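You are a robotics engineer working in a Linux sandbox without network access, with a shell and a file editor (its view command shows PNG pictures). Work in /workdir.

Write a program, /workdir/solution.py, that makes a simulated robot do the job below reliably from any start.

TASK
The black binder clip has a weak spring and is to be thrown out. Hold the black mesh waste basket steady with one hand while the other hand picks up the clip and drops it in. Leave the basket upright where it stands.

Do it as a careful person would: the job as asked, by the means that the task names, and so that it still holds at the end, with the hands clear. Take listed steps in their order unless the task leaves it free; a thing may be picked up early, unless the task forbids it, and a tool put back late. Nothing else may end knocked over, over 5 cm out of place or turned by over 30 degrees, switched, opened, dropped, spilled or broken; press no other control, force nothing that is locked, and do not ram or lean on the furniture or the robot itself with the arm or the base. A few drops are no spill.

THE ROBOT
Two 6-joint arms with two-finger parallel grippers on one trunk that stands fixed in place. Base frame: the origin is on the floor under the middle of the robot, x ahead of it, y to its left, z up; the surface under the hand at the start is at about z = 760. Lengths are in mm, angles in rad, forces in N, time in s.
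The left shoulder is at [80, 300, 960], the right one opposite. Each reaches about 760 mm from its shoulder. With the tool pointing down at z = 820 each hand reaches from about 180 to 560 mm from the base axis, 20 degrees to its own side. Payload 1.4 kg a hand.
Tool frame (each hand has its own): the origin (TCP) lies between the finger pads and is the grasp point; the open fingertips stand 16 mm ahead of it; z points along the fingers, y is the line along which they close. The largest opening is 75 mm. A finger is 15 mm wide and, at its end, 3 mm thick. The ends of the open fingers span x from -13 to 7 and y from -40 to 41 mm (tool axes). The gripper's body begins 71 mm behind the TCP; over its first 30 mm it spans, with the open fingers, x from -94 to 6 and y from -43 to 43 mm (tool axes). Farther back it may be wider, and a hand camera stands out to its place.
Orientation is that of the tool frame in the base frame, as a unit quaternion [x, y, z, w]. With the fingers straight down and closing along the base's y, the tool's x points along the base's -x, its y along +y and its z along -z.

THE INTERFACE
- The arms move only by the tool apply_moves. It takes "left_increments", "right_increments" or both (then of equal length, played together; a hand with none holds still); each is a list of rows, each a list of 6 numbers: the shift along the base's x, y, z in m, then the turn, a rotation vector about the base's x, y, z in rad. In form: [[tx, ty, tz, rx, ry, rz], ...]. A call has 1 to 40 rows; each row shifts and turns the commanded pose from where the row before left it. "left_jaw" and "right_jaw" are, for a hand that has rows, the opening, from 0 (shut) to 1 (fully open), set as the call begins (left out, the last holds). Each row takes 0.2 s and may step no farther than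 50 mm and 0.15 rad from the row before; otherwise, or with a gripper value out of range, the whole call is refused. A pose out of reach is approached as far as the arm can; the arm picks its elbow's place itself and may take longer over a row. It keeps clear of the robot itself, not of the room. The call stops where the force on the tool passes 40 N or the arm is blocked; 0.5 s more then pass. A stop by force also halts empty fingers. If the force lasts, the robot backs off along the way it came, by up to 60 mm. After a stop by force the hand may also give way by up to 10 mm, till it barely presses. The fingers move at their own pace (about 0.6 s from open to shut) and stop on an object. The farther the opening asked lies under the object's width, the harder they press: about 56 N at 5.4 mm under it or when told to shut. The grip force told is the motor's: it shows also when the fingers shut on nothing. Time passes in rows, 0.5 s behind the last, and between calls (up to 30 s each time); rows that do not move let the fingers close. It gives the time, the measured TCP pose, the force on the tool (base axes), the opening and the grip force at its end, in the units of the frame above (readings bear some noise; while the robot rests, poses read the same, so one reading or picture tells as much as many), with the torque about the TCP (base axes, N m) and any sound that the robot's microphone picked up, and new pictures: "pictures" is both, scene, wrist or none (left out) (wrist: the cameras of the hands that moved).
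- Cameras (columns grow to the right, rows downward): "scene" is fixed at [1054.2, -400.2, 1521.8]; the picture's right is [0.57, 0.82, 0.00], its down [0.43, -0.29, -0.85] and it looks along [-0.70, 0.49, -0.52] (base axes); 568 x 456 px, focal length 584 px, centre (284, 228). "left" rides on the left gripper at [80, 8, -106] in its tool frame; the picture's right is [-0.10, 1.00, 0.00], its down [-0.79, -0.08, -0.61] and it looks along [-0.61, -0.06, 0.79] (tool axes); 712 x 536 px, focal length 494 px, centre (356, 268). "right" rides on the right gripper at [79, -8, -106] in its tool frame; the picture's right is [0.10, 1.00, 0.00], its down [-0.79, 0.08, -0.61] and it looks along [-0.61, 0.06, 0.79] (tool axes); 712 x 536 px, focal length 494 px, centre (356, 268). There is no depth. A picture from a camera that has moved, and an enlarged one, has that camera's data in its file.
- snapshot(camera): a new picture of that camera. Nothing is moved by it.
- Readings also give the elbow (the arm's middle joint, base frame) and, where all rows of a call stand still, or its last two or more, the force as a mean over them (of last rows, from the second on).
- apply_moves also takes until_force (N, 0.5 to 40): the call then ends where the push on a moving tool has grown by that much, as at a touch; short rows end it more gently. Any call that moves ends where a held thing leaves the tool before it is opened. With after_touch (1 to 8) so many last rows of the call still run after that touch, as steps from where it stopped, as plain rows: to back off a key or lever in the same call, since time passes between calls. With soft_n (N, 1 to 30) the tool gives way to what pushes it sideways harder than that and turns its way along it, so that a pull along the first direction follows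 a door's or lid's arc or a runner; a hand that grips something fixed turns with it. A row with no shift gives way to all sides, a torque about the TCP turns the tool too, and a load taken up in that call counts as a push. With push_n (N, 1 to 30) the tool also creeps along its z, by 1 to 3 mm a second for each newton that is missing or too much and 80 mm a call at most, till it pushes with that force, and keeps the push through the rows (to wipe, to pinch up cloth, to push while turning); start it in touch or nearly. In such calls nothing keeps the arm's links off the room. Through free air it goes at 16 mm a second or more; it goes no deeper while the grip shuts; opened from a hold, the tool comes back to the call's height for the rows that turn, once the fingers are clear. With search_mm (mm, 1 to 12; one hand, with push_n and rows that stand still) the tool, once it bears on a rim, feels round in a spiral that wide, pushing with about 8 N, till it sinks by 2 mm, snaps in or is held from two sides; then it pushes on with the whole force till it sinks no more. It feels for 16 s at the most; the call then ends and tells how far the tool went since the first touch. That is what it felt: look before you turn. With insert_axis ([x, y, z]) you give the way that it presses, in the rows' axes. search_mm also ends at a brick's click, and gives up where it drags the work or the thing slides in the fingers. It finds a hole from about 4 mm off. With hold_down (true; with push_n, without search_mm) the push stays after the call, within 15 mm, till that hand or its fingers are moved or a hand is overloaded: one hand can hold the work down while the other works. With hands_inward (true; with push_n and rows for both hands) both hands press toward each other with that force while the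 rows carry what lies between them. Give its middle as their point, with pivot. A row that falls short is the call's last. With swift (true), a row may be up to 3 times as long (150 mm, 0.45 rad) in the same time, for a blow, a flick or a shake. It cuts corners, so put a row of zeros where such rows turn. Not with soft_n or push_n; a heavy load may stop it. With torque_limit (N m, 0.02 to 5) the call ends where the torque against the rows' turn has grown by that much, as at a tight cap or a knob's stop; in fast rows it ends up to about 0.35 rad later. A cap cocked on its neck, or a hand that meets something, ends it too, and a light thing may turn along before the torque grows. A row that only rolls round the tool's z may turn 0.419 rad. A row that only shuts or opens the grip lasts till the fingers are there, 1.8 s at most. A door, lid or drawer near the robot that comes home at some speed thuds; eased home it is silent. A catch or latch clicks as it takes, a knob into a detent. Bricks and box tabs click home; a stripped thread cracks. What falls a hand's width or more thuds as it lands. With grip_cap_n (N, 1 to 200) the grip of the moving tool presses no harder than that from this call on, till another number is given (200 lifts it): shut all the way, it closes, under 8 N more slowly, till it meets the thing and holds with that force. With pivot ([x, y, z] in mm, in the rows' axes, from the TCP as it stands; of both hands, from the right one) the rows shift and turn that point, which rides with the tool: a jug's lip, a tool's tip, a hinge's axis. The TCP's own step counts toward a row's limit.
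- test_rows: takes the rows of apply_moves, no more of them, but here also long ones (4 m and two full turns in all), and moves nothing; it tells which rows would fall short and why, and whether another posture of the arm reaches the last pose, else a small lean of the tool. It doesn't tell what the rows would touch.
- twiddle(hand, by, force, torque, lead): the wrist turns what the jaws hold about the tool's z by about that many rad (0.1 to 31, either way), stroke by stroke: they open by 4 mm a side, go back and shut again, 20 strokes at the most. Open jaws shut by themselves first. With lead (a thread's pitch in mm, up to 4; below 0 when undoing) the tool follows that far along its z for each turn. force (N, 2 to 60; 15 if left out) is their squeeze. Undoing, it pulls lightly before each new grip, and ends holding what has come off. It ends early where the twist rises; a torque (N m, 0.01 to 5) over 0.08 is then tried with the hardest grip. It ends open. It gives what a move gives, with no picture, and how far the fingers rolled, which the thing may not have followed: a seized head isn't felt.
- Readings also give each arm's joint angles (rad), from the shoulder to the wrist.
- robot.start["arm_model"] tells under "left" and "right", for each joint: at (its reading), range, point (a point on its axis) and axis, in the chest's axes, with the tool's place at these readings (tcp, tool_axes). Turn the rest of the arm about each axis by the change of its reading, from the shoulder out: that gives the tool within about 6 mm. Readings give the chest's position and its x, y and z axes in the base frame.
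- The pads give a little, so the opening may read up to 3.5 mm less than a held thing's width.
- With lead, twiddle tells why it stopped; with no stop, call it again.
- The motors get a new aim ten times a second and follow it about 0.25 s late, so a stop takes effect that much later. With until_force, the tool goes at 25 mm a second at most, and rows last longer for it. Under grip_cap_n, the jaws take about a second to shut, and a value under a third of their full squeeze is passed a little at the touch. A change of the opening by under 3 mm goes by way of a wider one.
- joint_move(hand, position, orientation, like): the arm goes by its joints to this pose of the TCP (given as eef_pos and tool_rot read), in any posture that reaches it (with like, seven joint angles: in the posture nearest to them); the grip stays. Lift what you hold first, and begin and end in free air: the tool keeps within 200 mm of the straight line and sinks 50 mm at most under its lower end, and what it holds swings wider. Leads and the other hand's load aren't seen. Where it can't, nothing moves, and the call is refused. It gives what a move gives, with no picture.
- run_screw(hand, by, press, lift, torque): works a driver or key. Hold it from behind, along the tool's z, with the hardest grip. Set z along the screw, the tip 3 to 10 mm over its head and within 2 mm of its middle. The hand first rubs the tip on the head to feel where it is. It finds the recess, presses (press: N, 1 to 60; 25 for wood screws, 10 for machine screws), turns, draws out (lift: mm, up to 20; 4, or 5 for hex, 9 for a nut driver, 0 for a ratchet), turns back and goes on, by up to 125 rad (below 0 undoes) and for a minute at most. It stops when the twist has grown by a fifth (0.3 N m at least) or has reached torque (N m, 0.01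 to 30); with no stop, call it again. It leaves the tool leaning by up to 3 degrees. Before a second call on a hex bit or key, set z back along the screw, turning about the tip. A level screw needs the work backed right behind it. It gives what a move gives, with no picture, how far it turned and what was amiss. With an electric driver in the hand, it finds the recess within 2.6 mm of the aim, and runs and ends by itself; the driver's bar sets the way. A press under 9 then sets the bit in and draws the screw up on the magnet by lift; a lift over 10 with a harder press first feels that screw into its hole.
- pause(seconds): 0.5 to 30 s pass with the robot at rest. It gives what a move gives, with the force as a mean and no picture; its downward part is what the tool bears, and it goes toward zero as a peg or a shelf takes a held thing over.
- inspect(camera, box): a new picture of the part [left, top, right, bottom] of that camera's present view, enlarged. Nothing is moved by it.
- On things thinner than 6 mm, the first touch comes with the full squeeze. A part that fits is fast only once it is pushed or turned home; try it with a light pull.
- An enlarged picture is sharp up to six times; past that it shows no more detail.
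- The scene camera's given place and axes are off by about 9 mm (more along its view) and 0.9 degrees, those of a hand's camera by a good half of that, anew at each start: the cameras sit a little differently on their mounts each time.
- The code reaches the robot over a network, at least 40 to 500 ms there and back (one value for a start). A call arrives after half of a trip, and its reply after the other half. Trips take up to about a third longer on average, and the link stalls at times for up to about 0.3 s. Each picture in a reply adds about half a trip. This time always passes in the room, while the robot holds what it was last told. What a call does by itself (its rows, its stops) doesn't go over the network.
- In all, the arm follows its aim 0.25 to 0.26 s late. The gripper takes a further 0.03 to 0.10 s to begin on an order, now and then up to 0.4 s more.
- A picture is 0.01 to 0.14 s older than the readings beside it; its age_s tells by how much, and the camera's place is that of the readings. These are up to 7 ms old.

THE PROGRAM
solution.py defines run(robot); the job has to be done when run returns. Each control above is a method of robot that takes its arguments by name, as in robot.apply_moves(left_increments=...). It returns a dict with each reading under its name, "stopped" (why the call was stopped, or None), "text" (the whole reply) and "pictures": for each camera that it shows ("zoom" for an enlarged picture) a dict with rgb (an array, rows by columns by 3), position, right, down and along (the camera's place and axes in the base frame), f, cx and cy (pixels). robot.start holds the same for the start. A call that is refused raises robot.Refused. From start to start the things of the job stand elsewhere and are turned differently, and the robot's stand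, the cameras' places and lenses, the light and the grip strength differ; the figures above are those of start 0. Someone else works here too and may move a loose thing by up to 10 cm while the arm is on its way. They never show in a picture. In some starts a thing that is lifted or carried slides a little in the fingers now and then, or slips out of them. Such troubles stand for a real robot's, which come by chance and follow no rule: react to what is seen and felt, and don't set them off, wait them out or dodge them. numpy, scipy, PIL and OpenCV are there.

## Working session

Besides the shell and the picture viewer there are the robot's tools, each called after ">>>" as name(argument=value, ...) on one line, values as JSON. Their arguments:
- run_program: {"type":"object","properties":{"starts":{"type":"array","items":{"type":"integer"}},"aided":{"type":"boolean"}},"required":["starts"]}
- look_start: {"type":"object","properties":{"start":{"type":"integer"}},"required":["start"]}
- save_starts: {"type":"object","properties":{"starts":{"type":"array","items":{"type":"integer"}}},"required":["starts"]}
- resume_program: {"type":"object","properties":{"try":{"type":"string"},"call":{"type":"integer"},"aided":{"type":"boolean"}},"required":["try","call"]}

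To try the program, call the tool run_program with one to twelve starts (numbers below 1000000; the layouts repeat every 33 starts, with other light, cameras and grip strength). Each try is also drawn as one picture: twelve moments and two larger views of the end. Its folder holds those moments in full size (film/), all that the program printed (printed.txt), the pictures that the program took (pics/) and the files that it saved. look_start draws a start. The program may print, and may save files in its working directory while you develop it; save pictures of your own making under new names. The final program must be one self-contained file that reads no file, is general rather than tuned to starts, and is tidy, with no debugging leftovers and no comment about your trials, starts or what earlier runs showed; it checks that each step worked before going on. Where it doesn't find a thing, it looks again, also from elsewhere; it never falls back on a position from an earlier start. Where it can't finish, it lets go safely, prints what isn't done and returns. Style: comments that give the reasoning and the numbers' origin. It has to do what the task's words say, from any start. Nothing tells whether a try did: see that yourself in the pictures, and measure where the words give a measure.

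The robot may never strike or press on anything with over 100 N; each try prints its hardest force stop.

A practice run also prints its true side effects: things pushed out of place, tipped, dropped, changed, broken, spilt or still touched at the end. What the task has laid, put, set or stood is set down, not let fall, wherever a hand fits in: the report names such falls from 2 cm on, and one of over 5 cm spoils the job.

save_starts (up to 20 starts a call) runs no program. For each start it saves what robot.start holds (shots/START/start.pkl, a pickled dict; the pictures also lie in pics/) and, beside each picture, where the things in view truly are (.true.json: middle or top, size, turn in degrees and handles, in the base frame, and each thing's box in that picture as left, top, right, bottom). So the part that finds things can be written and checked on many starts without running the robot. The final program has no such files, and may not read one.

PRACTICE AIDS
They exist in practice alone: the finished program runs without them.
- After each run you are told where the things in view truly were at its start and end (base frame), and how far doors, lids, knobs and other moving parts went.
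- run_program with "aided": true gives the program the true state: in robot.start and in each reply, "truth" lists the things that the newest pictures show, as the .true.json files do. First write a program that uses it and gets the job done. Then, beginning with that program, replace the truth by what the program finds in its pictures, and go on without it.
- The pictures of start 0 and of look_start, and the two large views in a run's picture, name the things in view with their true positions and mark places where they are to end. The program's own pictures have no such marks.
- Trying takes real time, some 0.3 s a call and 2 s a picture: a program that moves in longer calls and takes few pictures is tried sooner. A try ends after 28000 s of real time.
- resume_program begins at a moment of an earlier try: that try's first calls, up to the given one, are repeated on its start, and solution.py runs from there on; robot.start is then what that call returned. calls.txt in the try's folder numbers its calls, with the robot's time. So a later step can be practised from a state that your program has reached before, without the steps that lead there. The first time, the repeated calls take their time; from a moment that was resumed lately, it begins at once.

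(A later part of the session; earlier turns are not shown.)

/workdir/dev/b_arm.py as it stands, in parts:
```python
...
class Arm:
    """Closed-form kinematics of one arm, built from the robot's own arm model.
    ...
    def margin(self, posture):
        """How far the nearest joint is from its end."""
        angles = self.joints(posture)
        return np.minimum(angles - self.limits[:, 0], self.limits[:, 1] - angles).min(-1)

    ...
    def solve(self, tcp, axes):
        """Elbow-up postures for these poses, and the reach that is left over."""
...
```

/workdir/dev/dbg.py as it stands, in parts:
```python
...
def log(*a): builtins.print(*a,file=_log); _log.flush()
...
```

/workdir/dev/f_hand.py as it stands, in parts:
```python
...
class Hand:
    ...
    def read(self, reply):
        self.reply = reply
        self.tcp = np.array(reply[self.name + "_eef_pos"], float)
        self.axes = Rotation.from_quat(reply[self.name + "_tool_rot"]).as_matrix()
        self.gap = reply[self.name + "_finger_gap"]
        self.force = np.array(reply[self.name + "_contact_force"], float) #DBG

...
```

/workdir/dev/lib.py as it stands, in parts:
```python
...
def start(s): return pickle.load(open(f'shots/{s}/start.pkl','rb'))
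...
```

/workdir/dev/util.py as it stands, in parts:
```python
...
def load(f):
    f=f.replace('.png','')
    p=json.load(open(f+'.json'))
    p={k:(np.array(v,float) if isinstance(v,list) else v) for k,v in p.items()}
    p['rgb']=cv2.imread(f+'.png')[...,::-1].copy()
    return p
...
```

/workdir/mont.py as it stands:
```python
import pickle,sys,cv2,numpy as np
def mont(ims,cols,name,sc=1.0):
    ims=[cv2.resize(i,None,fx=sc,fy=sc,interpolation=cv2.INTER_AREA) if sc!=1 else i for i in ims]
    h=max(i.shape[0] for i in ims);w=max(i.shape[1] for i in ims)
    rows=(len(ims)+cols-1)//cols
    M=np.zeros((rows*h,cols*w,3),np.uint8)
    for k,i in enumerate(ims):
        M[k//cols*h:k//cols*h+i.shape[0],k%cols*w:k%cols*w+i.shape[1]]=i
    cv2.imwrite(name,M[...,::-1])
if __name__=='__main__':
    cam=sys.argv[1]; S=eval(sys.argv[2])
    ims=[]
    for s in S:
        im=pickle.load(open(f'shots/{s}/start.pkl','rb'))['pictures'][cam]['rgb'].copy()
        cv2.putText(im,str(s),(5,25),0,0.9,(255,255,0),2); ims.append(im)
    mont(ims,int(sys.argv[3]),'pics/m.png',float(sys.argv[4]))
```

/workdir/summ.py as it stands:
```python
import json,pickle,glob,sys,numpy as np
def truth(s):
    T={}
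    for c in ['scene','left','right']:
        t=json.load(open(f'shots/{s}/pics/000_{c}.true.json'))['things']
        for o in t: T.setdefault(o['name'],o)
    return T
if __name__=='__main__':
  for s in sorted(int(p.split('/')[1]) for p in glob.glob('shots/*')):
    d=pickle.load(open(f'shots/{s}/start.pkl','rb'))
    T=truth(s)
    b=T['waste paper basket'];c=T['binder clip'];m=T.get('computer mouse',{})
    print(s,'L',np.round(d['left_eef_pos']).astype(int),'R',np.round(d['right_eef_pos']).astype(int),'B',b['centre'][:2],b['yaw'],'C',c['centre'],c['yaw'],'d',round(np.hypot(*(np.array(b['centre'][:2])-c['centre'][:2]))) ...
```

View /workdir/pics/m.png

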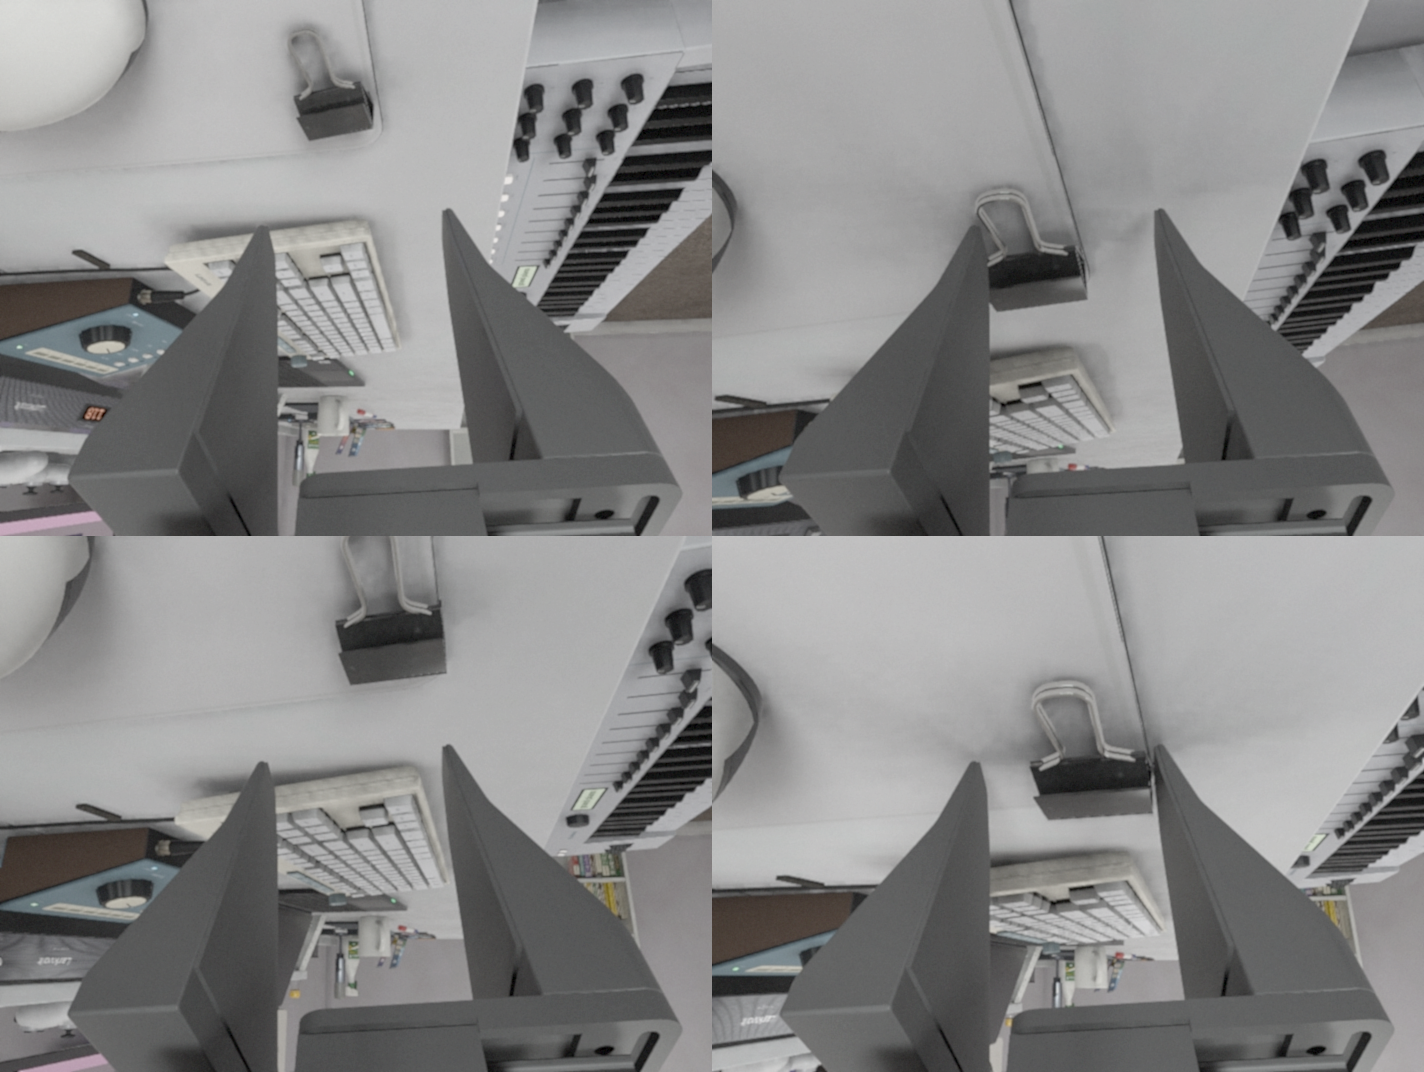

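```bash
cd /workdir && cat > dev/t17.py <<'E'
import re,glob,numpy as np,sys
np.set_printoptions(precision=1,suppress=True)
V=r'\[([^\]]*)\]'
for f in sorted(glob.glob('runs/%s*/log.txt'%(sys.argv[1] if len(sys.argv)>1 else '')))+sorted(glob.glob('runs/00[1-5]*/printed.txt') if len(sys.argv)<2 else []):
    last={}
    for l in open(f):
        m=re.match(r'\s*t=([\d.]+) (\w) n=(\d+) d='+V+r'(.*?)-> '+V+' lag '+V+r' gap ([\d.-]+) F '+V,l)
        if not m: continue
        t,h,n,d,ex,p,lag,g,F=m.groups(); a=lambda s:np.array(s.split(),float)
        d,p,lag,F=a(d),a(p),a(lag),a(F)
        if h in last and not d.any() and 'jaw' not in ex and np.linalg.norm(p-last[h])>1.5: print(f,t,h,'moved at rest',p-last[h],'F',F)
        elif np.linalg.norm(F)>16: print(f,t,h,'force',F,d,ex)
        last[h]=p
E
python3 dev/t17.py; head -c 1500 runs/005_start0/printed.txt
```

```text
runs/008_start0/log.txt 50.3 l moved at rest [ -5.    1.6 -14.5] F [-20.9   6.9  -0.6]
runs/008_start0/log.txt 55.3 l moved at rest [-1.2  0.3 -1.6] F [10.1 -3.4  0.6]
runs/008_start26/log.txt 95.5 l moved at rest [-0.9  0.1 -1.7] F [10.2 -0.7 -1.4]
```

```bash
cd /workdir && ls runs runs/005_start0; cut -c1-200 runs/005_start0/log.txt | head -50; cat dev/x_aided.py | head -50
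```

```text
runs:
003_start0
004_start1
005_start0
005_start13
005_start22
005_start25
005_start26
005_start8
006_start0
006_start22
006_start3
007_start22
008_start0
008_start18
008_start24
008_start25
008_start26
008_start3

runs/005_start0:
calls.txt
data.pkl
film
film.png
log.txt
pics
printed.txt
solution.py
  t=5.6 right n=18 d=[178.6  66.9 238.8] {'pictures': 'both'} -> [ 573.6 -233.3 1123.9] lag [ 3.8  2.4 -0.9] gap 75.0 grip 0.1 F [-6.9 -2.7 -5. ]  
([573.0, -105.0, 908.0], -135.0, 0)
  t=8.1 right n=6 d=[  3.8   2.4 -40.9] {'pictures': 'wrist'} -> [ 581.8 -229.5 1076.5] lag [-0.6  1.   5.6] gap 75.0 grip 0.1 F [9.5 0.9 4.6]  
  t=10.4 right n=6 d=[ -4.4  -1.4 -33.5] {} -> [ 577.8 -230.5 1043.4] lag [-1.   0.5  5.2] gap 75.0 grip 0.1 F [5.1 0.8 2.3]  
  t=16.8 right n=3 d=[0. 0. 0.] {'grip_cap_n': 12, 'right_jaw': 0.0} -> [ 577.2 -227.8 1043.4] lag [-0.4 -2.2  5.2] gap 9.6 grip 19.3 F [ 3.6 -0.2  0.7]  
  t=18.3 right n=3 d=[0. 0. 0.] {'pictures': 'wrist', 'right_jaw': 0.0} -> [ 577.1 -227.8 1043.4] lag [-0.3 -2.2  5.2] gap 9.6 grip 20.2 F [3.7 0.4 1.4]  
([574.0, -106.0, 908.0], -135.0, 0)
{'name': 'binder clip', 'centre': [630.0, 152.0, 771.0], 'size': [32.0, 53.0, 17.0], 'yaw': 142.0, 'tilt': 0, 'foot_top_z': [763.0, 780.0]}
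{'skew': np.float64(-0.17453292519943295), 'tilt': np.float64(0.6283185307179586), 'cant': np.float64(-0.10471975511965978), 'room': np.float64(45.01877413571343), 'height': np.float64(32.325128181515
  t=23.9 left n=16 d=[ 205.  -159.7   -9.9] {'pictures': 'wrist'} -> [605.1 141.4 879.3] lag [-0.9 -1.  -4.2] gap 75.0 grip 0.0 F [-7.1  2.8 -0.6]  
([630.0, 152.0, 771.0], 142.0, 0)
  t=26.5 left n=7 d=[ 28.7  18.8 -67.4] {'pictures': 'wrist'} -> [631.5 158.6 815.3] lag [ 1.4  0.5 -7.6] gap 75.0 grip 0.0 F [-7.9  2.5 -0.2]  
  t=29.2 left n=5 d=[  2.3   1.6 -23.4] {'left_jaw': 0.8} -> [636.3 159.4 790.9] lag [-1.1  1.3 -6.7] gap 60.0 grip 0.0 F [-5.3  1.7  1.1]  
  t=30.7 left n=3 d=[-2.5  0.8  1. ] {} -> [634.4 160.5 787.7] lag [-1.7  1.  -2.5] gap 60.0 grip 0.1 F [10.4 -4.5 -0.7]  
  t=32.2 left n=3 d=[-0.6 -0.3  4.2] {} -> [633.1 160.5 786.5] lag [-1.   0.7  2.8] gap 60.0 grip 0.0 F [ 2.8 -1.7 -0.9]  
  t=33.7 left n=3 d=[ 0.7 -0.3  5.4] {} -> [632.4 160.5 786.7] lag [0.4 0.4 8. ] gap 60.0 grip 0.1 F [ 0.9 -0.1 -1.9]  
  t=35.1 left n=3 d=[ 1.4 -0.3  5.2] {} -> [632.1 161.1 791. ] lag [ 2.1 -0.5  8.8] gap 60.0 grip 0.1 F [-1.7 -0.2 -1.2]  
  t=36.6 left n=3 d=[ 1.7 -0.9  0.9] {} -> [635.3 159.6 795.6] lag [0.7 0.1 5.1] gap 60.0 grip 0.1 F [ 5.4 -1.6 -0.5]  
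  t=38.1 left n=3 d=[-1.5  0.6 -3.7] {} -> [632.1 160.6 788.5] lag [ 2.4 -0.4  8.4] gap 60.0 grip 0.1 F [ 6.9 -2.9 -1.8]  
  t=39.6 left n=3 d=[ 1.7 -0.4  3.4] {} -> [635.  159.3 795.7] lag [1.2 0.5 4.6] gap 60.0 grip 0.0 F [-4.4  1.6 -0.7]  
  t=41.1 left n=3 d=[-1.2  0.9 -3.8] {} -> [633.2 159.6 791.3] lag [1.8 1.1 5.1] gap 60.0 grip 0.0 F [ 6.  -1.9  0.1]  
want [633.8 160.2 776.9]
  t=42.6 left n=3 d=[ 0.  0. -4.] {} -> [635.  159.6 791.3] lag [-0.   1.1  1.1] gap 60.0 grip 0.0 F [ 3.5 -2.4  0.3]  
  t=44.1 left n=3 d=[ 0.  0. -4.] {} -> [636.3 158.8 791.6] lag [-1.3  1.9 -3.2] gap 60.0 grip 0.2 F [ 3.5 -1.7 -0.1]  
  t=45.6 left n=3 d=[ 0.  0. -4.] {} -> [636.4 159.3 787.5] lag [-1.4  1.4 -3.1] gap 60.0 grip 0.1 F [ 1.7 -1.1  0.3]  
  t=47.0 left n=3 d=[ 0.  0. -4.] {} -> [636.5 159.  785.4] lag [-1.5  1.7 -5. ] gap 60.0 grip 0.0 F [ 2.5 -1.3  0.6]  
  t=48.5 left n=3 d=[ 0.  0. -4.] {} -> [636.7 159.1 784.7] lag [-1.7  1.6 -8.3] gap 60.0 grip 0.0 F [ 0.8 -1.   2.9]  
  t=50.0 left n=3 d=[ 0.  0. -4.] {} -> [636.7 159.  784.4] lag [ -1.7   1.7 -12. ] gap 59.8 grip 0.0 F [ 1.7 -1.   4.5]  
  t=51.5 left n=3 d=[ 0.  0. -4.] {} -> [637.3 159.2 784.2] lag [ -2.3   1.5 -15.8] gap 59.8 grip 0.0 F [ 4.2 -2.9  5.1]  
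  t=53.0 left n=3 d=[ 0.  0. -4.] {} -> [637.2 158.9 783.8] lag [ -2.2   1.8 -19.4] gap 59.7 grip 0.0 F [ 1.3 -0.5  6.2]  
  t=54.5 left n=3 d=[ 0.  0. -4.] {} -> [637.3 158.9 783.6] lag [ -2.3   1.8 -23.2] gap 59.7 grip 0.0 F [ 3.8 -2.3  7.2]  
  t=57.0 left n=3 d=[0. 0. 0.] {'grip_cap_n': 200, 'pictures': 'wrist', 'left_jaw': 0.0} -> [639.6 162.7 783.9] lag [ -4.6  -2.  -23.5] gap 0.0 grip 40.8 F [ 2.8 -1.9  6.2]  
  t=60.0 left n=10 d=[ 0.  0. 80.] {'pictures': 'wrist'} -> [633.5 162.  832.7] lag [ 1.5 -1.3  7.7] gap 0.0 grip 40.7 F [-1.8  1.5 -1.3]  
([607.0, 78.0, 771.0], 140.0, 0)
  t=66.1 left n=22 d=[ -87.  -215.7  252.6] {'pictures': 'both'} -> [ 550.3  -52.5 1097.2] lag [-2.3 -2.5 -4.2] gap 0.0 grip 41.2 F [ 2.2 -1.8  1.7]  
want [ 548.  -55. 1093.]
  t=68.4 left n=3 d=[0. 0. 0.] {'pictures': 'both', 'left_jaw': 0.8} -> [ 549.4  -53.1 1096.7] lag [-1.4 -1.9 -3.7] gap 60.4 grip 0.0 F [ 2.2 -0.5  2.3]  
([607.0, 78.0, 771.0], 140.0, 0)
  t=71.5 left n=9 d=[-45.4  25.7  89.6] {} -> [ 504.5  -28.4 1180.2] lag [-1.9 -0.9  2.4] gap 60.4 grip 0.1 F [-5.   4.8 -6.4]  
  t=73.3 right n=3 d=[0. 0. 0.] {'right_jaw': 0.8} -> [ 577.  -229.1 1043.6] lag [-0.2 -0.9  5. ] gap 60.1 grip 0.1 F [-0.3 -0.8 -1.3]  
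  t=76.2 right n=10 d=[ 0.  0. 80.] {} -> [ 575.1 -229.7 1131.7] lag [ 1.7 -0.3 -3.1] gap 60.1 grip 0.0 F [-5.7 -1.2 -4.8]  
HOLD_RADIUS=126;HOLD_DEPTH=10;HOLD_HOVER=70;CLIP_GAP=60
def tr(r,n):
    o=dbg_truth(r,n); return o and (o['centre'],o['yaw'],o['tilt'])
def run(robot):
    s=robot.start; sc=s['pictures']['scene']; data=[]
    def keep(tag,h,r=None):
        r=r or h.reply
        data.append(dict(tag=tag,tcp=h.tcp,axes=h.axes,gap=h.gap,pics=r['pictures'],clip=dbg_truth(r,'binder clip'),basket=dbg_truth(r,'waste paper basket')))
    B=dbg_truth(s,'waste paper basket'); C=dbg_truth(s,'binder clip')
    rim=np.array(B['centre'][:2]+[RIM_Z]); clip=np.array(C['centre'][:2]+[DESK_Z]); yaw=np.radians(C['yaw'])
    L,R=Hand(robot,'left'),Hand(robot,'right'); keep('startL',L); keep('startR',R)
    keep('scenezoom',L,dbg_zoom(robot,'scene',sc,clip+UP*8,40))
    az,ax=choose_hold(R.arm,rim,clip,L.balls())
    tcp=rim+level(az)*HOLD_RADIUS-UP*HOLD_DEPTH
    oth=L.balls()
    R.go_round(tcp+UP*80,ax,lambda c,r:clearance(c,r,rim,oth,DESK_Z+40),pictures='both'); keep('rim80',R); log(tr(R.reply,'waste paper basket'))
    R.go_straight(tcp+UP*40,ax,pictures='wrist'); keep('rim40',R)
    R.go_straight(tcp,ax,pace=12); R.settle(tcp,ax); keep('rim0',R,robot.snapshot(camera='right'))
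    R.set_gap(0,grip_cap_n=12); R.set_gap(0,pictures='wrist'); keep('held',R); log(tr(R.reply,'waste paper basket'))
    r=robot.snapshot(camera='scene'); keep('sceneheld',R,r)
    C=dbg_truth(r,'binder clip') or C; log(C); yaw=np.radians(C['yaw']); clip=np.array(C['centre'][:2]+[DESK_Z])-15*level(yaw+np.pi/2)
    oth=R.balls(); room=lambda c,r:clearance(c,r,rim,oth,DESK_Z+10)
    gx,c=choose_grasp(L.arm,clip,yaw,rim,oth); log(INFO)
    g=clip+grasp_offset(gx)
    L.go_round(g+UP*50-gx[:,2]*60,gx,room,pictures='wrist'); keep('clip100',L); log(tr(L.reply,'binder clip'))
    C=dbg_truth(L.reply,'binder clip') or C; yaw=np.radians(C['yaw']); clip=np.array(C['centre'][:2]+[DESK_Z])-15*level(yaw+np.pi/2)
    gx,c=choose_grasp(L.arm,clip,yaw,rim,oth); g=clip+grasp_offset(gx)
    L.go_straight(g+UP*35,gx,pictures='wrist'); keep('clip35',L)
    keep('clipzoom',L,dbg_zoom(robot,'left',L.reply['pictures']['left'],clip+UP*8,45))
    L.go_straight(g+UP*15,gx,gap=CLIP_GAP); L.settle(g+UP*15,gx); log('want',g)
    for k in range(10):
        L.play([[0,0,-4,0,0,0],[0]*6,[0]*6])
        if L.force[2]>7: break
    keep('clip0',L,robot.snapshot(camera='left'))
    L.set_gap(0,grip_cap_n=200,pictures='wrist'); keep('shut',L)
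    L.go_straight(L.tcp+UP*80,pace=12,pictures='wrist'); keep('lifted',L); log(tr(L.reply,'binder clip'))
    dp,dx=choose_drop(L.arm,rim,oth)
    L.go_round(dp,dx,room,pictures='both'); log('want',dp); keep('over',L)
    L.set_gap(CLIP_GAP,pictures='both'); log(tr(L.reply,'binder clip')); keep('dropped',L)
    L.go_straight(L.tcp+UP*60-L.axes[:,2]*60)
    R.set_gap(60); R.go_straight(R.tcp+UP*80,pace=12)
    dbg_save('data',data)
```

View /workdir/runs/008_start0/film/06_46s.png

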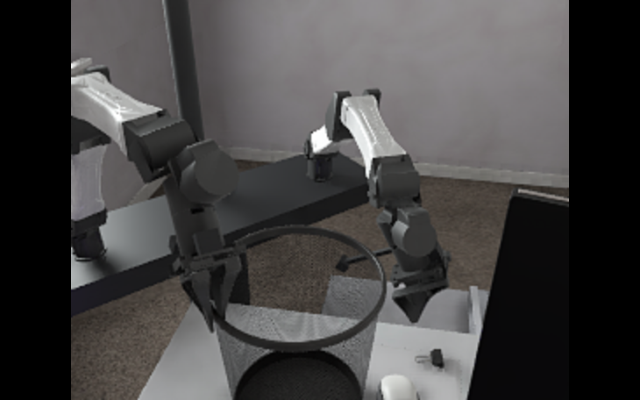

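```bash
cd /workdir && cat > solution.py <<'E'
import numpy as np
def run(robot):
    def p(r,tag=''): print(tag,r['time_s'],r['left_eef_pos'],r['left_contact_force'],np.round(r['left_joint angles'],3).tolist(), r['stopped'], [l for l in r['text'].split('\n') if not l.startswith(('left_','right_','chest','time_s'))])
    p(robot.start,'start')
    for k in range(12):
        r=robot.apply_moves(left_increments=[[0]*6],**({'pictures':'wrist'} if k<6 else {})); p(r)
E
```

```text
(no output)
```

>>> resume_program(try="008_start0", call=20)

```text
start 0: the program ran to its end; ended at 64 s after 12 calls; force stops 0; side effects: bin is still touched; picture: runs/009_start0/film.png
truly, at the start (base frame, mm): waste paper basket middle [573.0, -105.0, 908.0], turned -135.0 degrees; binder clip middle [630.0, 152.0, 771.0], turned 142.0 degrees; console power button middle [658.0, -371.0, 790.0], slid to -0.0 (shut 0.0, open 1.0); track nine pan knob middle [598.0, 382.0, 678.0], turned to 135.0 degrees (shut 0.0, open 270.0); track six pan knob middle [621.0, 358.0, 678.0], turned to 135.0 degrees (shut 0.0, open 270.0); top c piano key middle [533.0, 459.0, 645.0], turned to -0.0 degrees (shut 0.0, open 3.0); track three pan knob middle [644.0, 334.0, 678.0], turned to 135.0 degrees (shut 0.0, open 270.0); track five pan knob middle [643.0, 379.0, 678.0], turned to 135.0 degrees (shut 0.0, open 270.0); high b piano key middle [542.0, 480.0, 645.0], turned to -0.0 degrees (shut 0.0, open 3.0); high a sharp piano key middle [575.0, 460.0, 652.0], turned to -0.0 degrees (shut 0.0, open 3.0); track two pan knob middle [666.0, 355.0, 678.0], turned to 135.0 degrees (shut 0.0, open 270.0); high a piano key middle [560.0, 497.0, 645.0], turned to -0.0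 degrees (shut 0.0, open 3.0); high g sharp piano key middle [594.0, 478.0, 652.0], turned to -0.0 degrees (shut 0.0, open 3.0); mouse mat middle [619.0, -37.0, 761.0], turned -137.0 degrees; track one pan knob middle [688.0, 377.0, 678.0], turned to 135.0 degrees (shut 0.0, open 270.0); high g piano key middle [577.0, 514.0, 645.0], turned to -0.0 degrees (shut 0.0, open 3.0)
truly, at the end (base frame, mm): waste paper basket middle [575.0, -104.0, 909.0], turned -135.0 degrees; binder clip middle [626.0, 157.0, 771.0], turned 134.0 degrees; computer mouse middle [681.0, 34.0, 784.0], turned -122.0 degrees; keyboard right key middle [757.0, 255.0, 778.0], slid to -0.0 (shut 0.0, open 3.0); keyboard down key middle [771.0, 268.0, 778.0], slid to -0.0 (shut 0.0, open 3.0); keyboard up key middle [784.0, 254.0, 780.0], slid to -0.0 (shut 0.0, open 3.0); mouse mat middle [619.0, -37.0, 761.0], turned -137.0 degrees; keyboard end key middle [810.0, 227.0, 783.0], slid to -0.0 (shut 0.0, open 3.0); keyboard left key middle [785.0, 281.0, 778.0], slid to -0.0 (shut 0.0, open 3.0); track six pan knob middle [621.0, 358.0, 678.0], turned to 135.0 degrees (shut 0.0, open 270.0); keyboard delete key middle [824.0, 240.0, 783.0], slid to -0.0 (shut 0.0, open 3.0); keyboard second control key middle [806.0, 301.0, 778.0], slid to -0.0 (shut 0.0, open 3.0); track five pan knob middle [643.0, 379.0, 678.0], turned to 135.0 degrees (shut 0.0, open 270.0); track nine pan knob middle [598.0, 382.0, 678.0], turned to 135.0 degrees (shut 0.0, open 270.0); keyboard backslash key middle [845.0, 259.0, 783.0], slid to -0.0 (shut 0.0, open 3.0); keyboard enter key middle [837.0, 278.0, 781.0], slid to -0.0 (shut 0.0, open 3.0)
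truly, parts that move: console power button slides from 0 (shut) to 1 (open) mm: -0 at the start, -0 to -0 on the way, -0 at the end; track nine pan knob turns from 0 (shut) to 270 (open) degrees: 135 at the start, 135 to 135 on the way, 135 at the end; track six pan knob turns from 0 (shut) to 270 (open) degrees: 135 at the start, 135 to 135 on the way, 135 at the end; top c piano key turns from 0 (shut) to 3 (open) degrees: -0 at the start, -0 to -0 on the way, -0 at the end; track three pan knob turns from 0 (shut) to 270 (open) degrees: 135 at the start, 135 to 135 on the way, 135 at the end; track five pan knob turns from 0 (shut) to 270 (open) degrees: 135 at the start, 135 to 135 on the way, 135 at the end; high b piano key turns from 0 (shut) to 3 (open) degrees: -0 at the start, -0 to -0 on the way, -0 at the end; high a sharp piano key turns from 0 (shut) to 3 (open) degrees: -0 at the start, -0 to -0 on the way, -0 at the end
start 49.2 [648.7, 148.9, 830.8] [-10.4, 3.0, 0.6] [0.298, 1.299, 0.0, 0.4, 1.004, 1.96, 1.019] None ["left joints allow a turn about the tool's z of: [0.0, 0.0]"]
 50.3 [643.9, 150.3, 816.6] [-21.5, 7.0, 0.4] [0.298, 1.33, 0.0, 0.38, 1.025, 1.96, 1.021] None ["left joints allow a turn about the tool's z of: [0.0, 0.0]"]
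 52.1 [630.0, 154.3, 787.8] [6.2, -1.9, -2.6] [0.298, 1.358, 0.0, 0.421, 1.03, 1.96, 1.021] None ["left joints allow a turn about the tool's z of: [0.0, -1.047]"]
 53.4 [630.1, 154.3, 787.9] [6.2, -2.2, -1.4] [0.298, 1.358, 0.0, 0.421, 1.03, 1.96, 1.021] None ["left joints allow a turn about the tool's z of: [0.0, -1.047]"]
 54.6 [630.1, 154.4, 788.0] [6.5, -2.3, -1.9] [0.298, 1.358, 0.0, 0.421, 1.03, 1.96, 1.021] None ["left joints allow a turn about the tool's z of: [0.0, -1.047]"]
 55.9 [630.0, 154.4, 788.0] [4.7, -1.9, -1.5] [0.298, 1.356, 0.0, 0.422, 1.03, 1.96, 1.021] None ["left joints allow a turn about the tool's z of: [0.0, -1.047]"]
 57.2 [630.1, 154.4, 788.2] [4.3, -1.5, -1.6] [0.298, 1.356, 0.0, 0.422, 1.03, 1.96, 1.021] None ["left joints allow a turn about the tool's z of: [0.0, -1.047]"]
 58.5 [630.1, 154.4, 788.3] [4.2, -1.9, -2.8] [0.298, 1.356, 0.0, 0.422, 1.028, 1.96, 1.021] None ["left joints allow a turn about the tool's z of: [0.0, -1.047]"]
 59.6 [630.2, 154.5, 788.5] [4.7, -2.0, -1.0] [0.298, 1.356, 0.0, 0.422, 1.028, 1.96, 1.021] None ["left joints allow a turn about the tool's z of: [0.0, -1.047]"]
 60.7 [630.2, 154.5, 788.5] [4.6, -1.1, -1.7] [0.298, 1.356, 0.0, 0.422, 1.028, 1.96, 1.021] None ["left joints allow a turn about the tool's z of: [0.0, -1.047]"]
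 61.8 [630.2, 154.5, 788.6] [3.6, -1.5, -2.4] [0.298, 1.354, 0.0, 0.422, 1.028, 1.96, 1.021] None ["left joints allow a turn about the tool's z of: [0.0, -1.047]"]
 62.9 [630.3, 154.5, 788.7] [4.4, -1.4, -1.4] [0.298, 1.354, 0.0, 0.422, 1.028, 1.96, 1.021] None ["left joints allow a turn about the tool's z of: [0.0, -1.047]"]
 63.9 [630.3, 154.5, 788.8] [4.6, -2.0, -1.1] [0.298, 1.354, 0.0, 0.422, 1.028, 1.96, 1.021] None ["left joints allow a turn about the tool's z of: [0.0, -1.047]"]
```

```bash
cd /workdir && ls runs/009_start0/pics && python3 -c "
import cv2,numpy as np,glob,json,pickle
fs=sorted(glob.glob('runs/009_start0/pics/*left.png')); print(fs)
for f in fs: print(f,json.load(open(f[:-3]+'json')))
a=[cv2.resize(cv2.imread(f),(534,402)) for f in fs[-7:-1]]
g=lambda im:np.clip((im/255.)**0.65*255,0,255).astype(np.uint8)
cv2.imwrite('pics/m.png',g(np.vstack([np.hstack(a[:3]),np.hstack(a[3:])])))
s=pickle.load(open('shots/0/start.pkl','rb')); print(s['arm_model']['left'])"
```

```text
029_left.json
029_left.png
030_left.json
030_left.png
032_left.json
032_left.png
033_left.json
033_left.png
034_left.json
034_left.png
035_left.json
035_left.png
['runs/009_start0/pics/029_left.png', 'runs/009_start0/pics/030_left.png', 'runs/009_start0/pics/032_left.png', 'runs/009_start0/pics/033_left.png', 'runs/009_start0/pics/034_left.png', 'runs/009_start0/pics/035_left.png']
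runs/009_start0/pics/029_left.png {'position': [545.5, 76.9, 866.0], 'right': [-0.6228, 0.7753, -0.1055], 'down': [0.2173, 0.301, 0.9286], 'along': [0.7516, 0.5553, -0.3559], 'f': 494.4, 'cx': 356.0, 'cy': 268.0, 'age_s': 0.046}
runs/009_start0/pics/030_left.png {'position': [535.2, 80.0, 842.6], 'right': [-0.6279, 0.777, -0.0453], 'down': [0.282, 0.2813, 0.9172], 'along': [0.7254, 0.5631, -0.3958], 'f': 494.4, 'cx': 356.0, 'cy': 268.0, 'age_s': 0.034}
runs/009_start0/pics/032_left.png {'position': [535.2, 80.0, 842.7], 'right': [-0.6279, 0.777, -0.0454], 'down': [0.2818, 0.2813, 0.9173], 'along': [0.7255, 0.5631, -0.3957], 'f': 494.4, 'cx': 356.0, 'cy': 268.0, 'age_s': 0.023}
runs/009_start0/pics/033_left.png {'position': [535.2, 80.0, 842.8], 'right': [-0.6279, 0.777, -0.0455], 'down': [0.2818, 0.2814, 0.9173], 'along': [0.7255, 0.5631, -0.3956], 'f': 494.4, 'cx': 356.0, 'cy': 268.0, 'age_s': 0.045}
runs/009_start0/pics/034_left.png {'position': [535.2, 80.0, 842.8], 'right': [-0.6279, 0.777, -0.0455], 'down': [0.2818, 0.2814, 0.9173], 'along': [0.7254, 0.5631, -0.3957], 'f': 494.4, 'cx': 356.0, 'cy': 268.0, 'age_s': 0.024}
runs/009_start0/pics/035_left.png {'position': [535.2, 80.0, 842.9], 'right': [-0.6279, 0.7769, -0.0456], 'down': [0.2816, 0.2815, 0.9173], 'along': [0.7255, 0.5631, -0.3956], 'f': 494.4, 'cx': 356.0, 'cy': 268.0, 'age_s': 0.023}Traceback (most recent call last):
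  File "<string>", line 7, in <module>
    cv2.imwrite('pics/m.png',g(np.vstack([np.hstack(a[:3]),np.hstack(a[3:])])))
                               ~~~~~~~~~^^^^^^^^^^^^^^^^^^^^^^^^^^^^^^^^^^^^^
    return _nx.concatenate(arrs, 0, dtype=dtype, casting=casting)
           ~~~~~~~~~~~~~~~^^^^^^^^^^^^^^^^^^^^^^^^^^^^^^^^^^^^^^^
ValueError: all the input array dimensions except for the concatenation axis must match exactly, but along dimension 1, the array at index 0 has size 1602 and the array at index 1 has size 1068
```

View /workdir/pics/m.png

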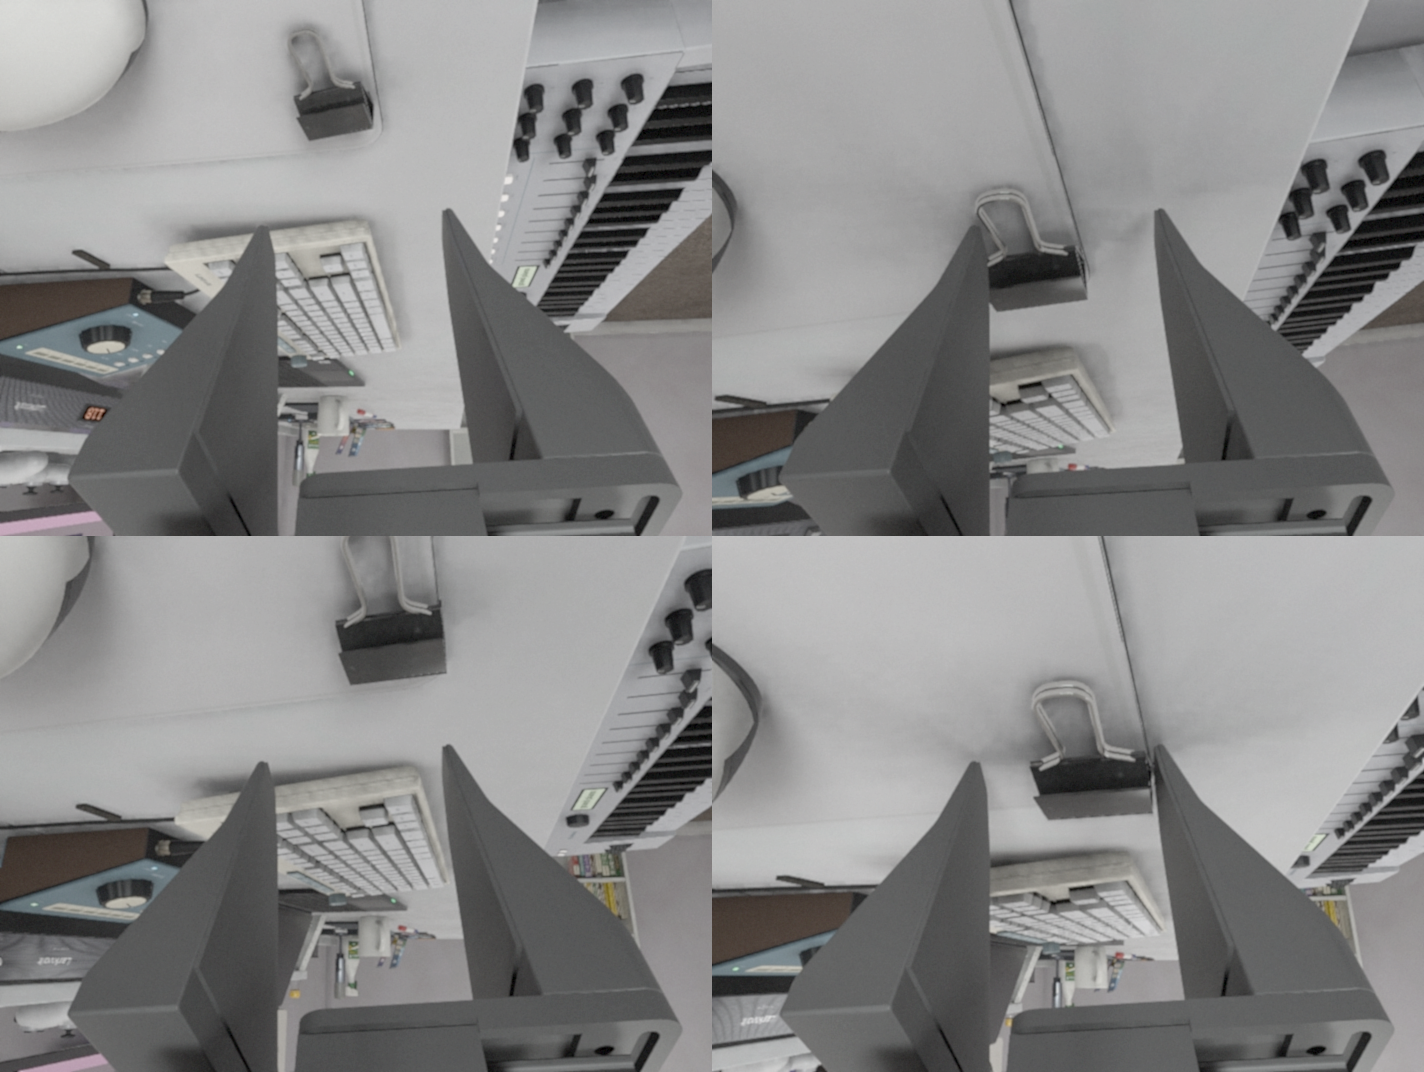

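```bash
cd /workdir && python3 -c "
import cv2,numpy as np,glob,json,pickle
fs=sorted(glob.glob('runs/009_start0/pics/*left.png'))
a=[cv2.resize(cv2.imread(f),(534,402)) for f in fs[:3]]
g=lambda im:np.clip((im/255.)**0.65*255,0,255).astype(np.uint8)
cv2.imwrite('pics/m.png',g(np.hstack(a)))
s=pickle.load(open('shots/0/start.pkl','rb')); print(s['arm_model']['left'])"
```

```text
{'at': [0.00419, 0.46565, 0.0, 1.62717, 1.03812, 1.579, -0.00471], 'range': [[-2.58309, 3.01942], [-1.53589, 2.05949], [0.0, 0.0], [0.03491, 3.05433], [-1.53589, 1.53589], [0.03491, 3.10669], [-2.05949, 2.05949]], 'point': [[60.0, 300.0, -40.9], [80.0, 299.9, 0.0], [80.0, 299.9, 0.0], [198.5, 299.4, 235.9], [440.8, 298.4, 165.7], [481.1, 298.3, 92.1], [442.0, 298.7, 56.4]], 'axis': [[0.0, 0.0, -1.0], [0.0041, 1.0, 0.0], [0.0, 0.0, 0.0], [0.0041, 1.0, 0.0], [0.0041, 1.0, 0.0], [0.9999, -0.0041, 0.0106], [-0.0106, -0.0082, 0.9999]], 'slides': [False, False, False, False, False, False, False], 'tcp': [399.4, 300.2, -75.0], 'tool_axes': [[-0.9999, 0.0088, -0.0105], [0.0087, 0.9999, 0.0083], [0.0106, 0.0082, -0.9999]]}
```

View /workdir/pics/m.png

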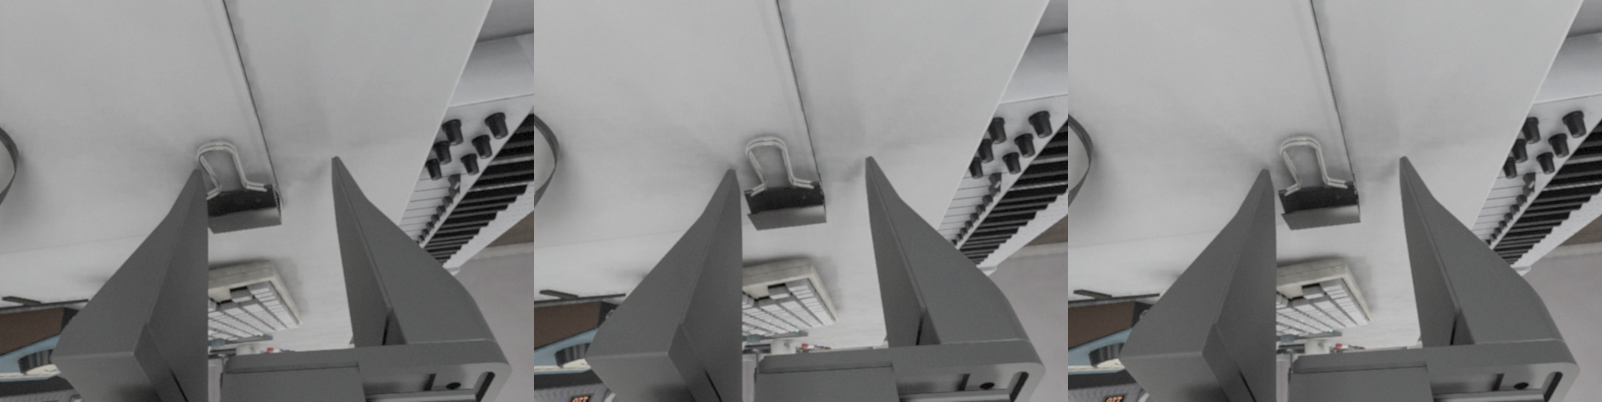

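```bash
cd /workdir && cat > dev/t18.py <<'E'
exec(open('dev/lib.py').read())
s=start(0); A={n:Arm(s['arm_model'][n],np.array(s['chest position'])) for n in('left','right')}
def toolpose(pic,name):
    p0=s['pictures'][name]; ax0=Rotation.from_quat(s[name+'_tool_rot']).as_matrix()
    B0=np.array([p0[k] for k in('right','down','along')]).T; Bt=ax0.T@B0; off=ax0.T@(np.array(p0['position'])-s[name+'_eef_pos'])
    B=np.array([pic[k] for k in('right','down','along')]).T; ax=B@Bt.T
    return np.array(pic['position'])-ax@off,ax
for r in sys.argv[1:]:
    print(r)
    for i,v in enumerate(pickle.load(open(f'runs/{r}/views.pkl','rb'))[:16]):
        if v[1]['position'][0]>1000: continue
        n='right' if v[0]=='rim' else 'left'
        tcp,ax=toolpose(v[1],n); po,sp=A[n].solve(tcp,ax)
        print(i,v[0],tcp,'spare %.1f'%sp,'elbow %.2f'%(po[2]-po[1]),'margin %.2f'%A[n].margin(po), v[3][0] if v[0]=='clip' else v[4])
E
python3 dev/t18.py 008_start0 008_start26 008_start24 008_start25
```

```text
008_start0
1 rim [ 540.8 -231.5 1120.3] spare 23.7 elbow 0.61 margin 0.44 [ 580.9 -101.9 1056. ]
2 rim [ 560.3 -226.  1089.9] spare 32.1 elbow 0.71 margin 0.57 [ 583.9 -103.7 1055.9]
3 rim [ 565.2 -225.9 1034.7] spare 56.7 elbow 0.95 margin 0.76 [ 576.8 -103.5 1059.3]
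4 clip [588.9 134.9 876.8] spare 32.4 elbow 0.71 margin 0.65 [649.  154.8 767.5]
5 clip [644.2 149.5 815.5] spare 0.5 elbow 0.09 margin 0.30 [645.5 160.7 763.7]
6 clip [593.2 132.7 859. ] spare 14.3 elbow 0.47 margin 0.49 [646.  159.6 767.6]
7 clip [585.8 140.  852.3] spare 39.9 elbow 0.79 margin 0.74 [646.4 161.6 767.1]
8 clip [644.3 154.9 831.7] spare 16.6 elbow 0.51 margin 0.71 [646.6 163.  766.6]
9 clip [642.8 157.6 785. ] spare 22.9 elbow 0.60 margin 0.80 [644.  166.6 766.8]
008_start26
0 clip [ 837.   400.6 1609.9] spare -649.0 elbow 0.00 margin -1.69 [700.7 216.8 760.3]
1 rim [ 627.4 -157.1 1107.9] spare 23.2 elbow 0.60 margin 0.81 [ 650.3  -31.6 1045.3]
2 rim [ 644.8 -152.5 1079.3] spare 26.4 elbow 0.64 margin 0.85 [ 648.   -33.3 1050. ]
3 rim [ 647.3 -160.2 1026.4] spare 47.9 elbow 0.87 margin 1.07 [ 650.9  -31.2 1051.6]
4 clip [645.7 259.7 857. ] spare 57.7 elbow 0.96 margin 1.08 [712.8 207.6 765.1]
5 clip [711.9 214.9 819. ] spare 3.7 elbow 0.24 margin 0.45 [712.8 203.3 764.6]
6 clip [706.6 209.8 783.6] spare 7.7 elbow 0.35 margin 0.55 [713.9 201.2 765.2]
7 clip [656.  243.6 848.9] spare 42.4 elbow 0.82 margin 1.02 [714.2 206.  765.6]
8 clip [656.  248.8 846.6] spare 56.0 elbow 0.94 margin 1.07 [715.8 205.3 765.2]
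9 clip [712.1 214.2 829.7] spare 18.0 elbow 0.53 margin 0.73 [714.3 201.5 763.3]
10 clip [717.4 205.2 784.6] spare 15.5 elbow 0.49 margin 0.70 [716.8 199.7 760.1]
11 clip [650.8 244.2 841.9] spare 59.4 elbow 0.97 margin 1.09 [714.5 205.9 765.6]
12 clip [661.1 251.9 860.3] spare 52.1 elbow 0.91 margin 1.04 [715.4 205.4 763.8]
13 clip [711.1 214.3 816.3] spare 10.2 elbow 0.40 margin 0.60 [712.  204.4 764.4]
14 clip [713.4 210.  784.3] spare 14.7 elbow 0.48 margin 0.68 [711.9 204.3 761.3]
15 clip [706.8 210.4 808.1] spare 13.2 elbow 0.45 margin 0.66 [712.2 205.2 766.3]
008_start24
0 clip [ 766.1  394.8 1635.9] spare -608.5 elbow 0.00 margin -1.70 [701.2 223.2 763.3]
1 clip [ 766.1  394.8 1635.9] spare -608.5 elbow 0.00 margin -1.70 [405.7 290.7 763.7]
2 clip [ 766.1  394.8 1635.9] spare -608.5 elbow 0.00 margin -1.70 [426.2 168.4 763.7]
3 rim [ 622.5 -195.4 1127.2] spare 22.6 elbow 0.59 margin 0.80 [ 613.7  -58.9 1053.1]
4 rim [ 615.2 -181.5 1072.8] spare 55.0 elbow 0.93 margin 1.05 [ 620.3  -58.7 1050. ]
5 rim [ 615.5 -184.5 1040.9] spare 78.0 elbow 1.11 margin 1.22 [ 617.2  -60.4 1049.4]
6 clip [641.  257.8 863.3] spare 59.8 elbow 0.97 margin 1.13 [685.  223.6 761.4]
7 clip [679.1 225.7 812.2] spare 34.5 elbow 0.73 margin 0.94 [683.6 222.9 762.1]
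8 clip [681.6 226.6 781.8] spare 37.7 elbow 0.77 margin 0.92 [684.4 223.1 760.3]
9 clip [680.9 227.4 813.1] spare 30.5 elbow 0.69 margin 0.90 [684.2 222.9 761.7]
10 clip [678.9 227.1 781.5] spare 38.1 elbow 0.77 margin 0.93 [683.5 223.2 760.2]
11 clip [675.7 227.1 802.8] spare 33.2 elbow 0.72 margin 0.93 [682.5 224.8 763.5]
12 clip [680.5 228.9 782.5] spare 41.2 elbow 0.80 margin 0.94 [684.6 225.1 760.7]
13 clip [633.8 256.6 869.3] spare 65.7 elbow 1.02 margin 1.14 [684.  228.  763.4]
14 clip [631.1 259.3 869. ] spare 53.7 elbow 0.92 margin 1.02 [683.8 227.7 762.1]
15 clip [678.2 234.  813. ] spare 18.2 elbow 0.53 margin 0.74 [683.2 223.1 762.2]
008_start25
1 rim [ 583.8 -304.4 1112.4] spare 23.1 elbow 0.60 margin 0.59 [ 627.7 -202.6 1041.8]
2 rim [ 601.2 -321.4 1067.4] spare 40.9 elbow 0.80 margin 0.79 [ 605.1 -195.2 1053.9]
3 rim [ 575.8 -319.6 1041.2] spare 78.0 elbow 1.11 margin 0.96 [ 615.2 -195.5 1054.8]
4 clip [592.3  43.9 861.6] spare 50.1 elbow 0.89 margin 1.06 [644.9  29.5 761.3]
5 clip [635.4  24.8 810.8] spare 11.3 elbow 0.42 margin 0.62 [644.3  32.7 761.3]
6 clip [642.6  28.8 778.9] spare 14.5 elbow 0.48 margin 0.68 [646.7  33.6 761.7]
```

```bash
cd /workdir && ls runs/008_start26/film; grep -n 't=' runs/008_start26/log.txt | sed -n 14,34p | cut -c1-170; sed -n 18,36p runs/008_start26/calls.txt
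```

```text
00_0s.png
01_12s.png
02_24s.png
03_45s.png
04_73s.png
05_92s.png
06_115s.png
07_140s.png
08_175s.png
09_206s.png
10_259s.png
11_290s.png
34:  t=46.2 l n=2 d=[ 0.1 -0.3 -5.1]  -> [706.4 208.7 784. ] lag [ -2.6  -2.8 -17.5] gap 54.1 F [7.8 1.3 4.3]  
35:  t=47.3 l n=2 d=[ 0.   0.  -4.6]  -> [706.7 208.7 783.6] lag [ -2.9  -2.8 -21.7] gap 54.1 F [5.5 0.5 4.8]  
36:  t=48.3 l n=2 d=[ 0.   0.  -4.2]  -> [706.5 208.7 783.2] lag [ -2.7  -2.8 -25.5] gap 54.1 F [-3.2  2.9  6.6]  
37:  t=49.2 l n=1 d=[ 0.   0.  15.6]  -> [706.  209.  784.7] lag [ -2.2  -3.1 -11.4] gap 54.0 F [-12.2   2.2   2.3]  
38:  t=50.2 l n=1 d=[0. 0. 0.] res=wrist -> [706.  208.9 784.5] lag [ -2.2  -3.  -11.2] gap 54.0 F [-11.9   2.1   2.2]  
41:  t=53.7 l n=12 d=[-47.5  37.3  85.3]  -> [655.4 242.7 849.8] lag [0.9 0.5 8.8] gap 54.0 F [ 7.7 -0.4 -1.1]  
42:  t=54.5 l n=1 d=[0. 0. 0.] res=wrist -> [655.4 242.7 849.8] lag [0.9 0.5 8.8] gap 54.0 F [ 8.2  0.2 -1. ]  
45:  t=58.7 l n=4 d=[ 0.5  5.7 -2.1] jaw=0.71 -> [655.3 247.6 847.3] lag [1.5 1.3 9.2] gap 54.0 F [ 5.9  0.4 -1.1]  
46:  t=59.5 l n=1 d=[0. 0. 0.] res=wrist -> [655.3 247.7 847.4] lag [1.5 1.2 9.1] gap 54.0 F [ 5.1 -0.4 -0.7]  
48:  t=62.2 l n=7 d=[ 53.9 -37.5 -32.9]  -> [711.6 213.3 830.8] lag [-0.9 -1.8 -7.2] gap 54.0 F [-8.8  1.1 -0.3]  
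49:  t=63.0 l n=1 d=[0. 0. 0.] res=wrist -> [711.6 213.3 830.8] lag [-0.9 -1.8 -7.2] gap 54.0 F [-9.1  0.6  1.6]  
52:  t=66.0 l n=9 d=[ -3.9  -6.9 -53.2]  -> [712.7 205.6 784.3] lag [ -5.9  -1.  -13.9] gap 54.0 F [-14.3   1.6   3.2]  
53:  t=67.1 l n=2 d=[-2.5  0.4 -6.7]  -> [718.8 204.7 785.1] lag [-14.5   0.3 -21.4] gap 54.0 F [13.1 -0.2  1.2]  
54:  t=68.1 l n=2 d=[ 0.   0.  -7.5]  -> [720.5 204.4 784.3] lag [-16.2   0.6 -28. ] gap 54.0 F [0.7 0.8 3.6]  
55:  t=69.0 l n=1 d=[ 0.   0.  17.1]  -> [716.9 204.3 785.3] lag [-12.6   0.7 -11.9] gap 54.0 F [6.2 0.1 0.4]  
56:  t=69.8 l n=1 d=[0. 0. 0.] res=wrist -> [716.8 204.3 785.1] lag [-12.5   0.7 -11.7] gap 54.0 F [ 6.2 -0.3 -0.2]  
59:  t=73.2 l n=12 d=[-52.8  38.7  79.1]  -> [650.2 243.3 842.9] lag [1.3 0.4 9.6] gap 54.0 F [ 6.3 -0.6 -0.3]  
60:  t=74.1 l n=1 d=[0. 0. 0.] res=wrist -> [650.2 243.3 842.9] lag [1.3 0.4 9.6] gap 54.0 F [ 6.   0.1 -1.5]  
63:  t=78.1 l n=4 d=[7.9 7.9 4. ] jaw=0.71 -> [660.6 251.  861.6] lag [-1.2  0.7 -5.1] gap 54.0 F [ 1.  -0.1 -0.1]  
64:  t=79.0 l n=1 d=[0. 0. 0.] res=wrist -> [660.6 251.1 861.3] lag [-1.2  0.6 -4.8] gap 54.0 F [-0.1  0.   0.9]  
66:  t=81.6 l n=7 d=[ 48.5 -40.4 -48.2]  -> [710.5 213.7 817.5] lag [-2.6 -2.4 -9.3] gap 54.0 F [-0.7  0.6  0.4]  
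18 42.3 s apply_moves
19 45.2 s apply_moves
20 46.2 s apply_moves
21 47.3 s apply_moves
22 48.3 s apply_moves
23 49.2 s apply_moves
24 50.2 s apply_moves
25 53.7 s apply_moves
26 54.5 s apply_moves
27 55.9 s inspect
28 58.7 s apply_moves
29 59.5 s apply_moves
30 62.2 s apply_moves
31 63.0 s apply_moves
32 66.0 s apply_moves
33 67.1 s apply_moves
34 68.1 s apply_moves
35 69.0 s apply_moves
36 69.8 s apply_moves
```

```bash
cd /workdir && cat > solution.py <<'E'
import numpy as np
def run(robot):
    r=robot.start
    print(r['left_eef_pos'],r['left_tool_rot'])
    p=robot.snapshot(camera='scene')['pictures']['scene']
    B=np.array([p[k] for k in('right','down','along')]); l=B@(np.array([660,240,800.])-p['position']); u=np.array([p['cx'],p['cy']])+l[:2]/l[2]*p['f']
    print(u)
    robot.inspect(camera='scene',box=[int(u[0]-70),int(u[1]-56),int(u[0]+70),int(u[1]+56)])
    robot.snapshot(camera='left')
E
```

```text
(no output)
```

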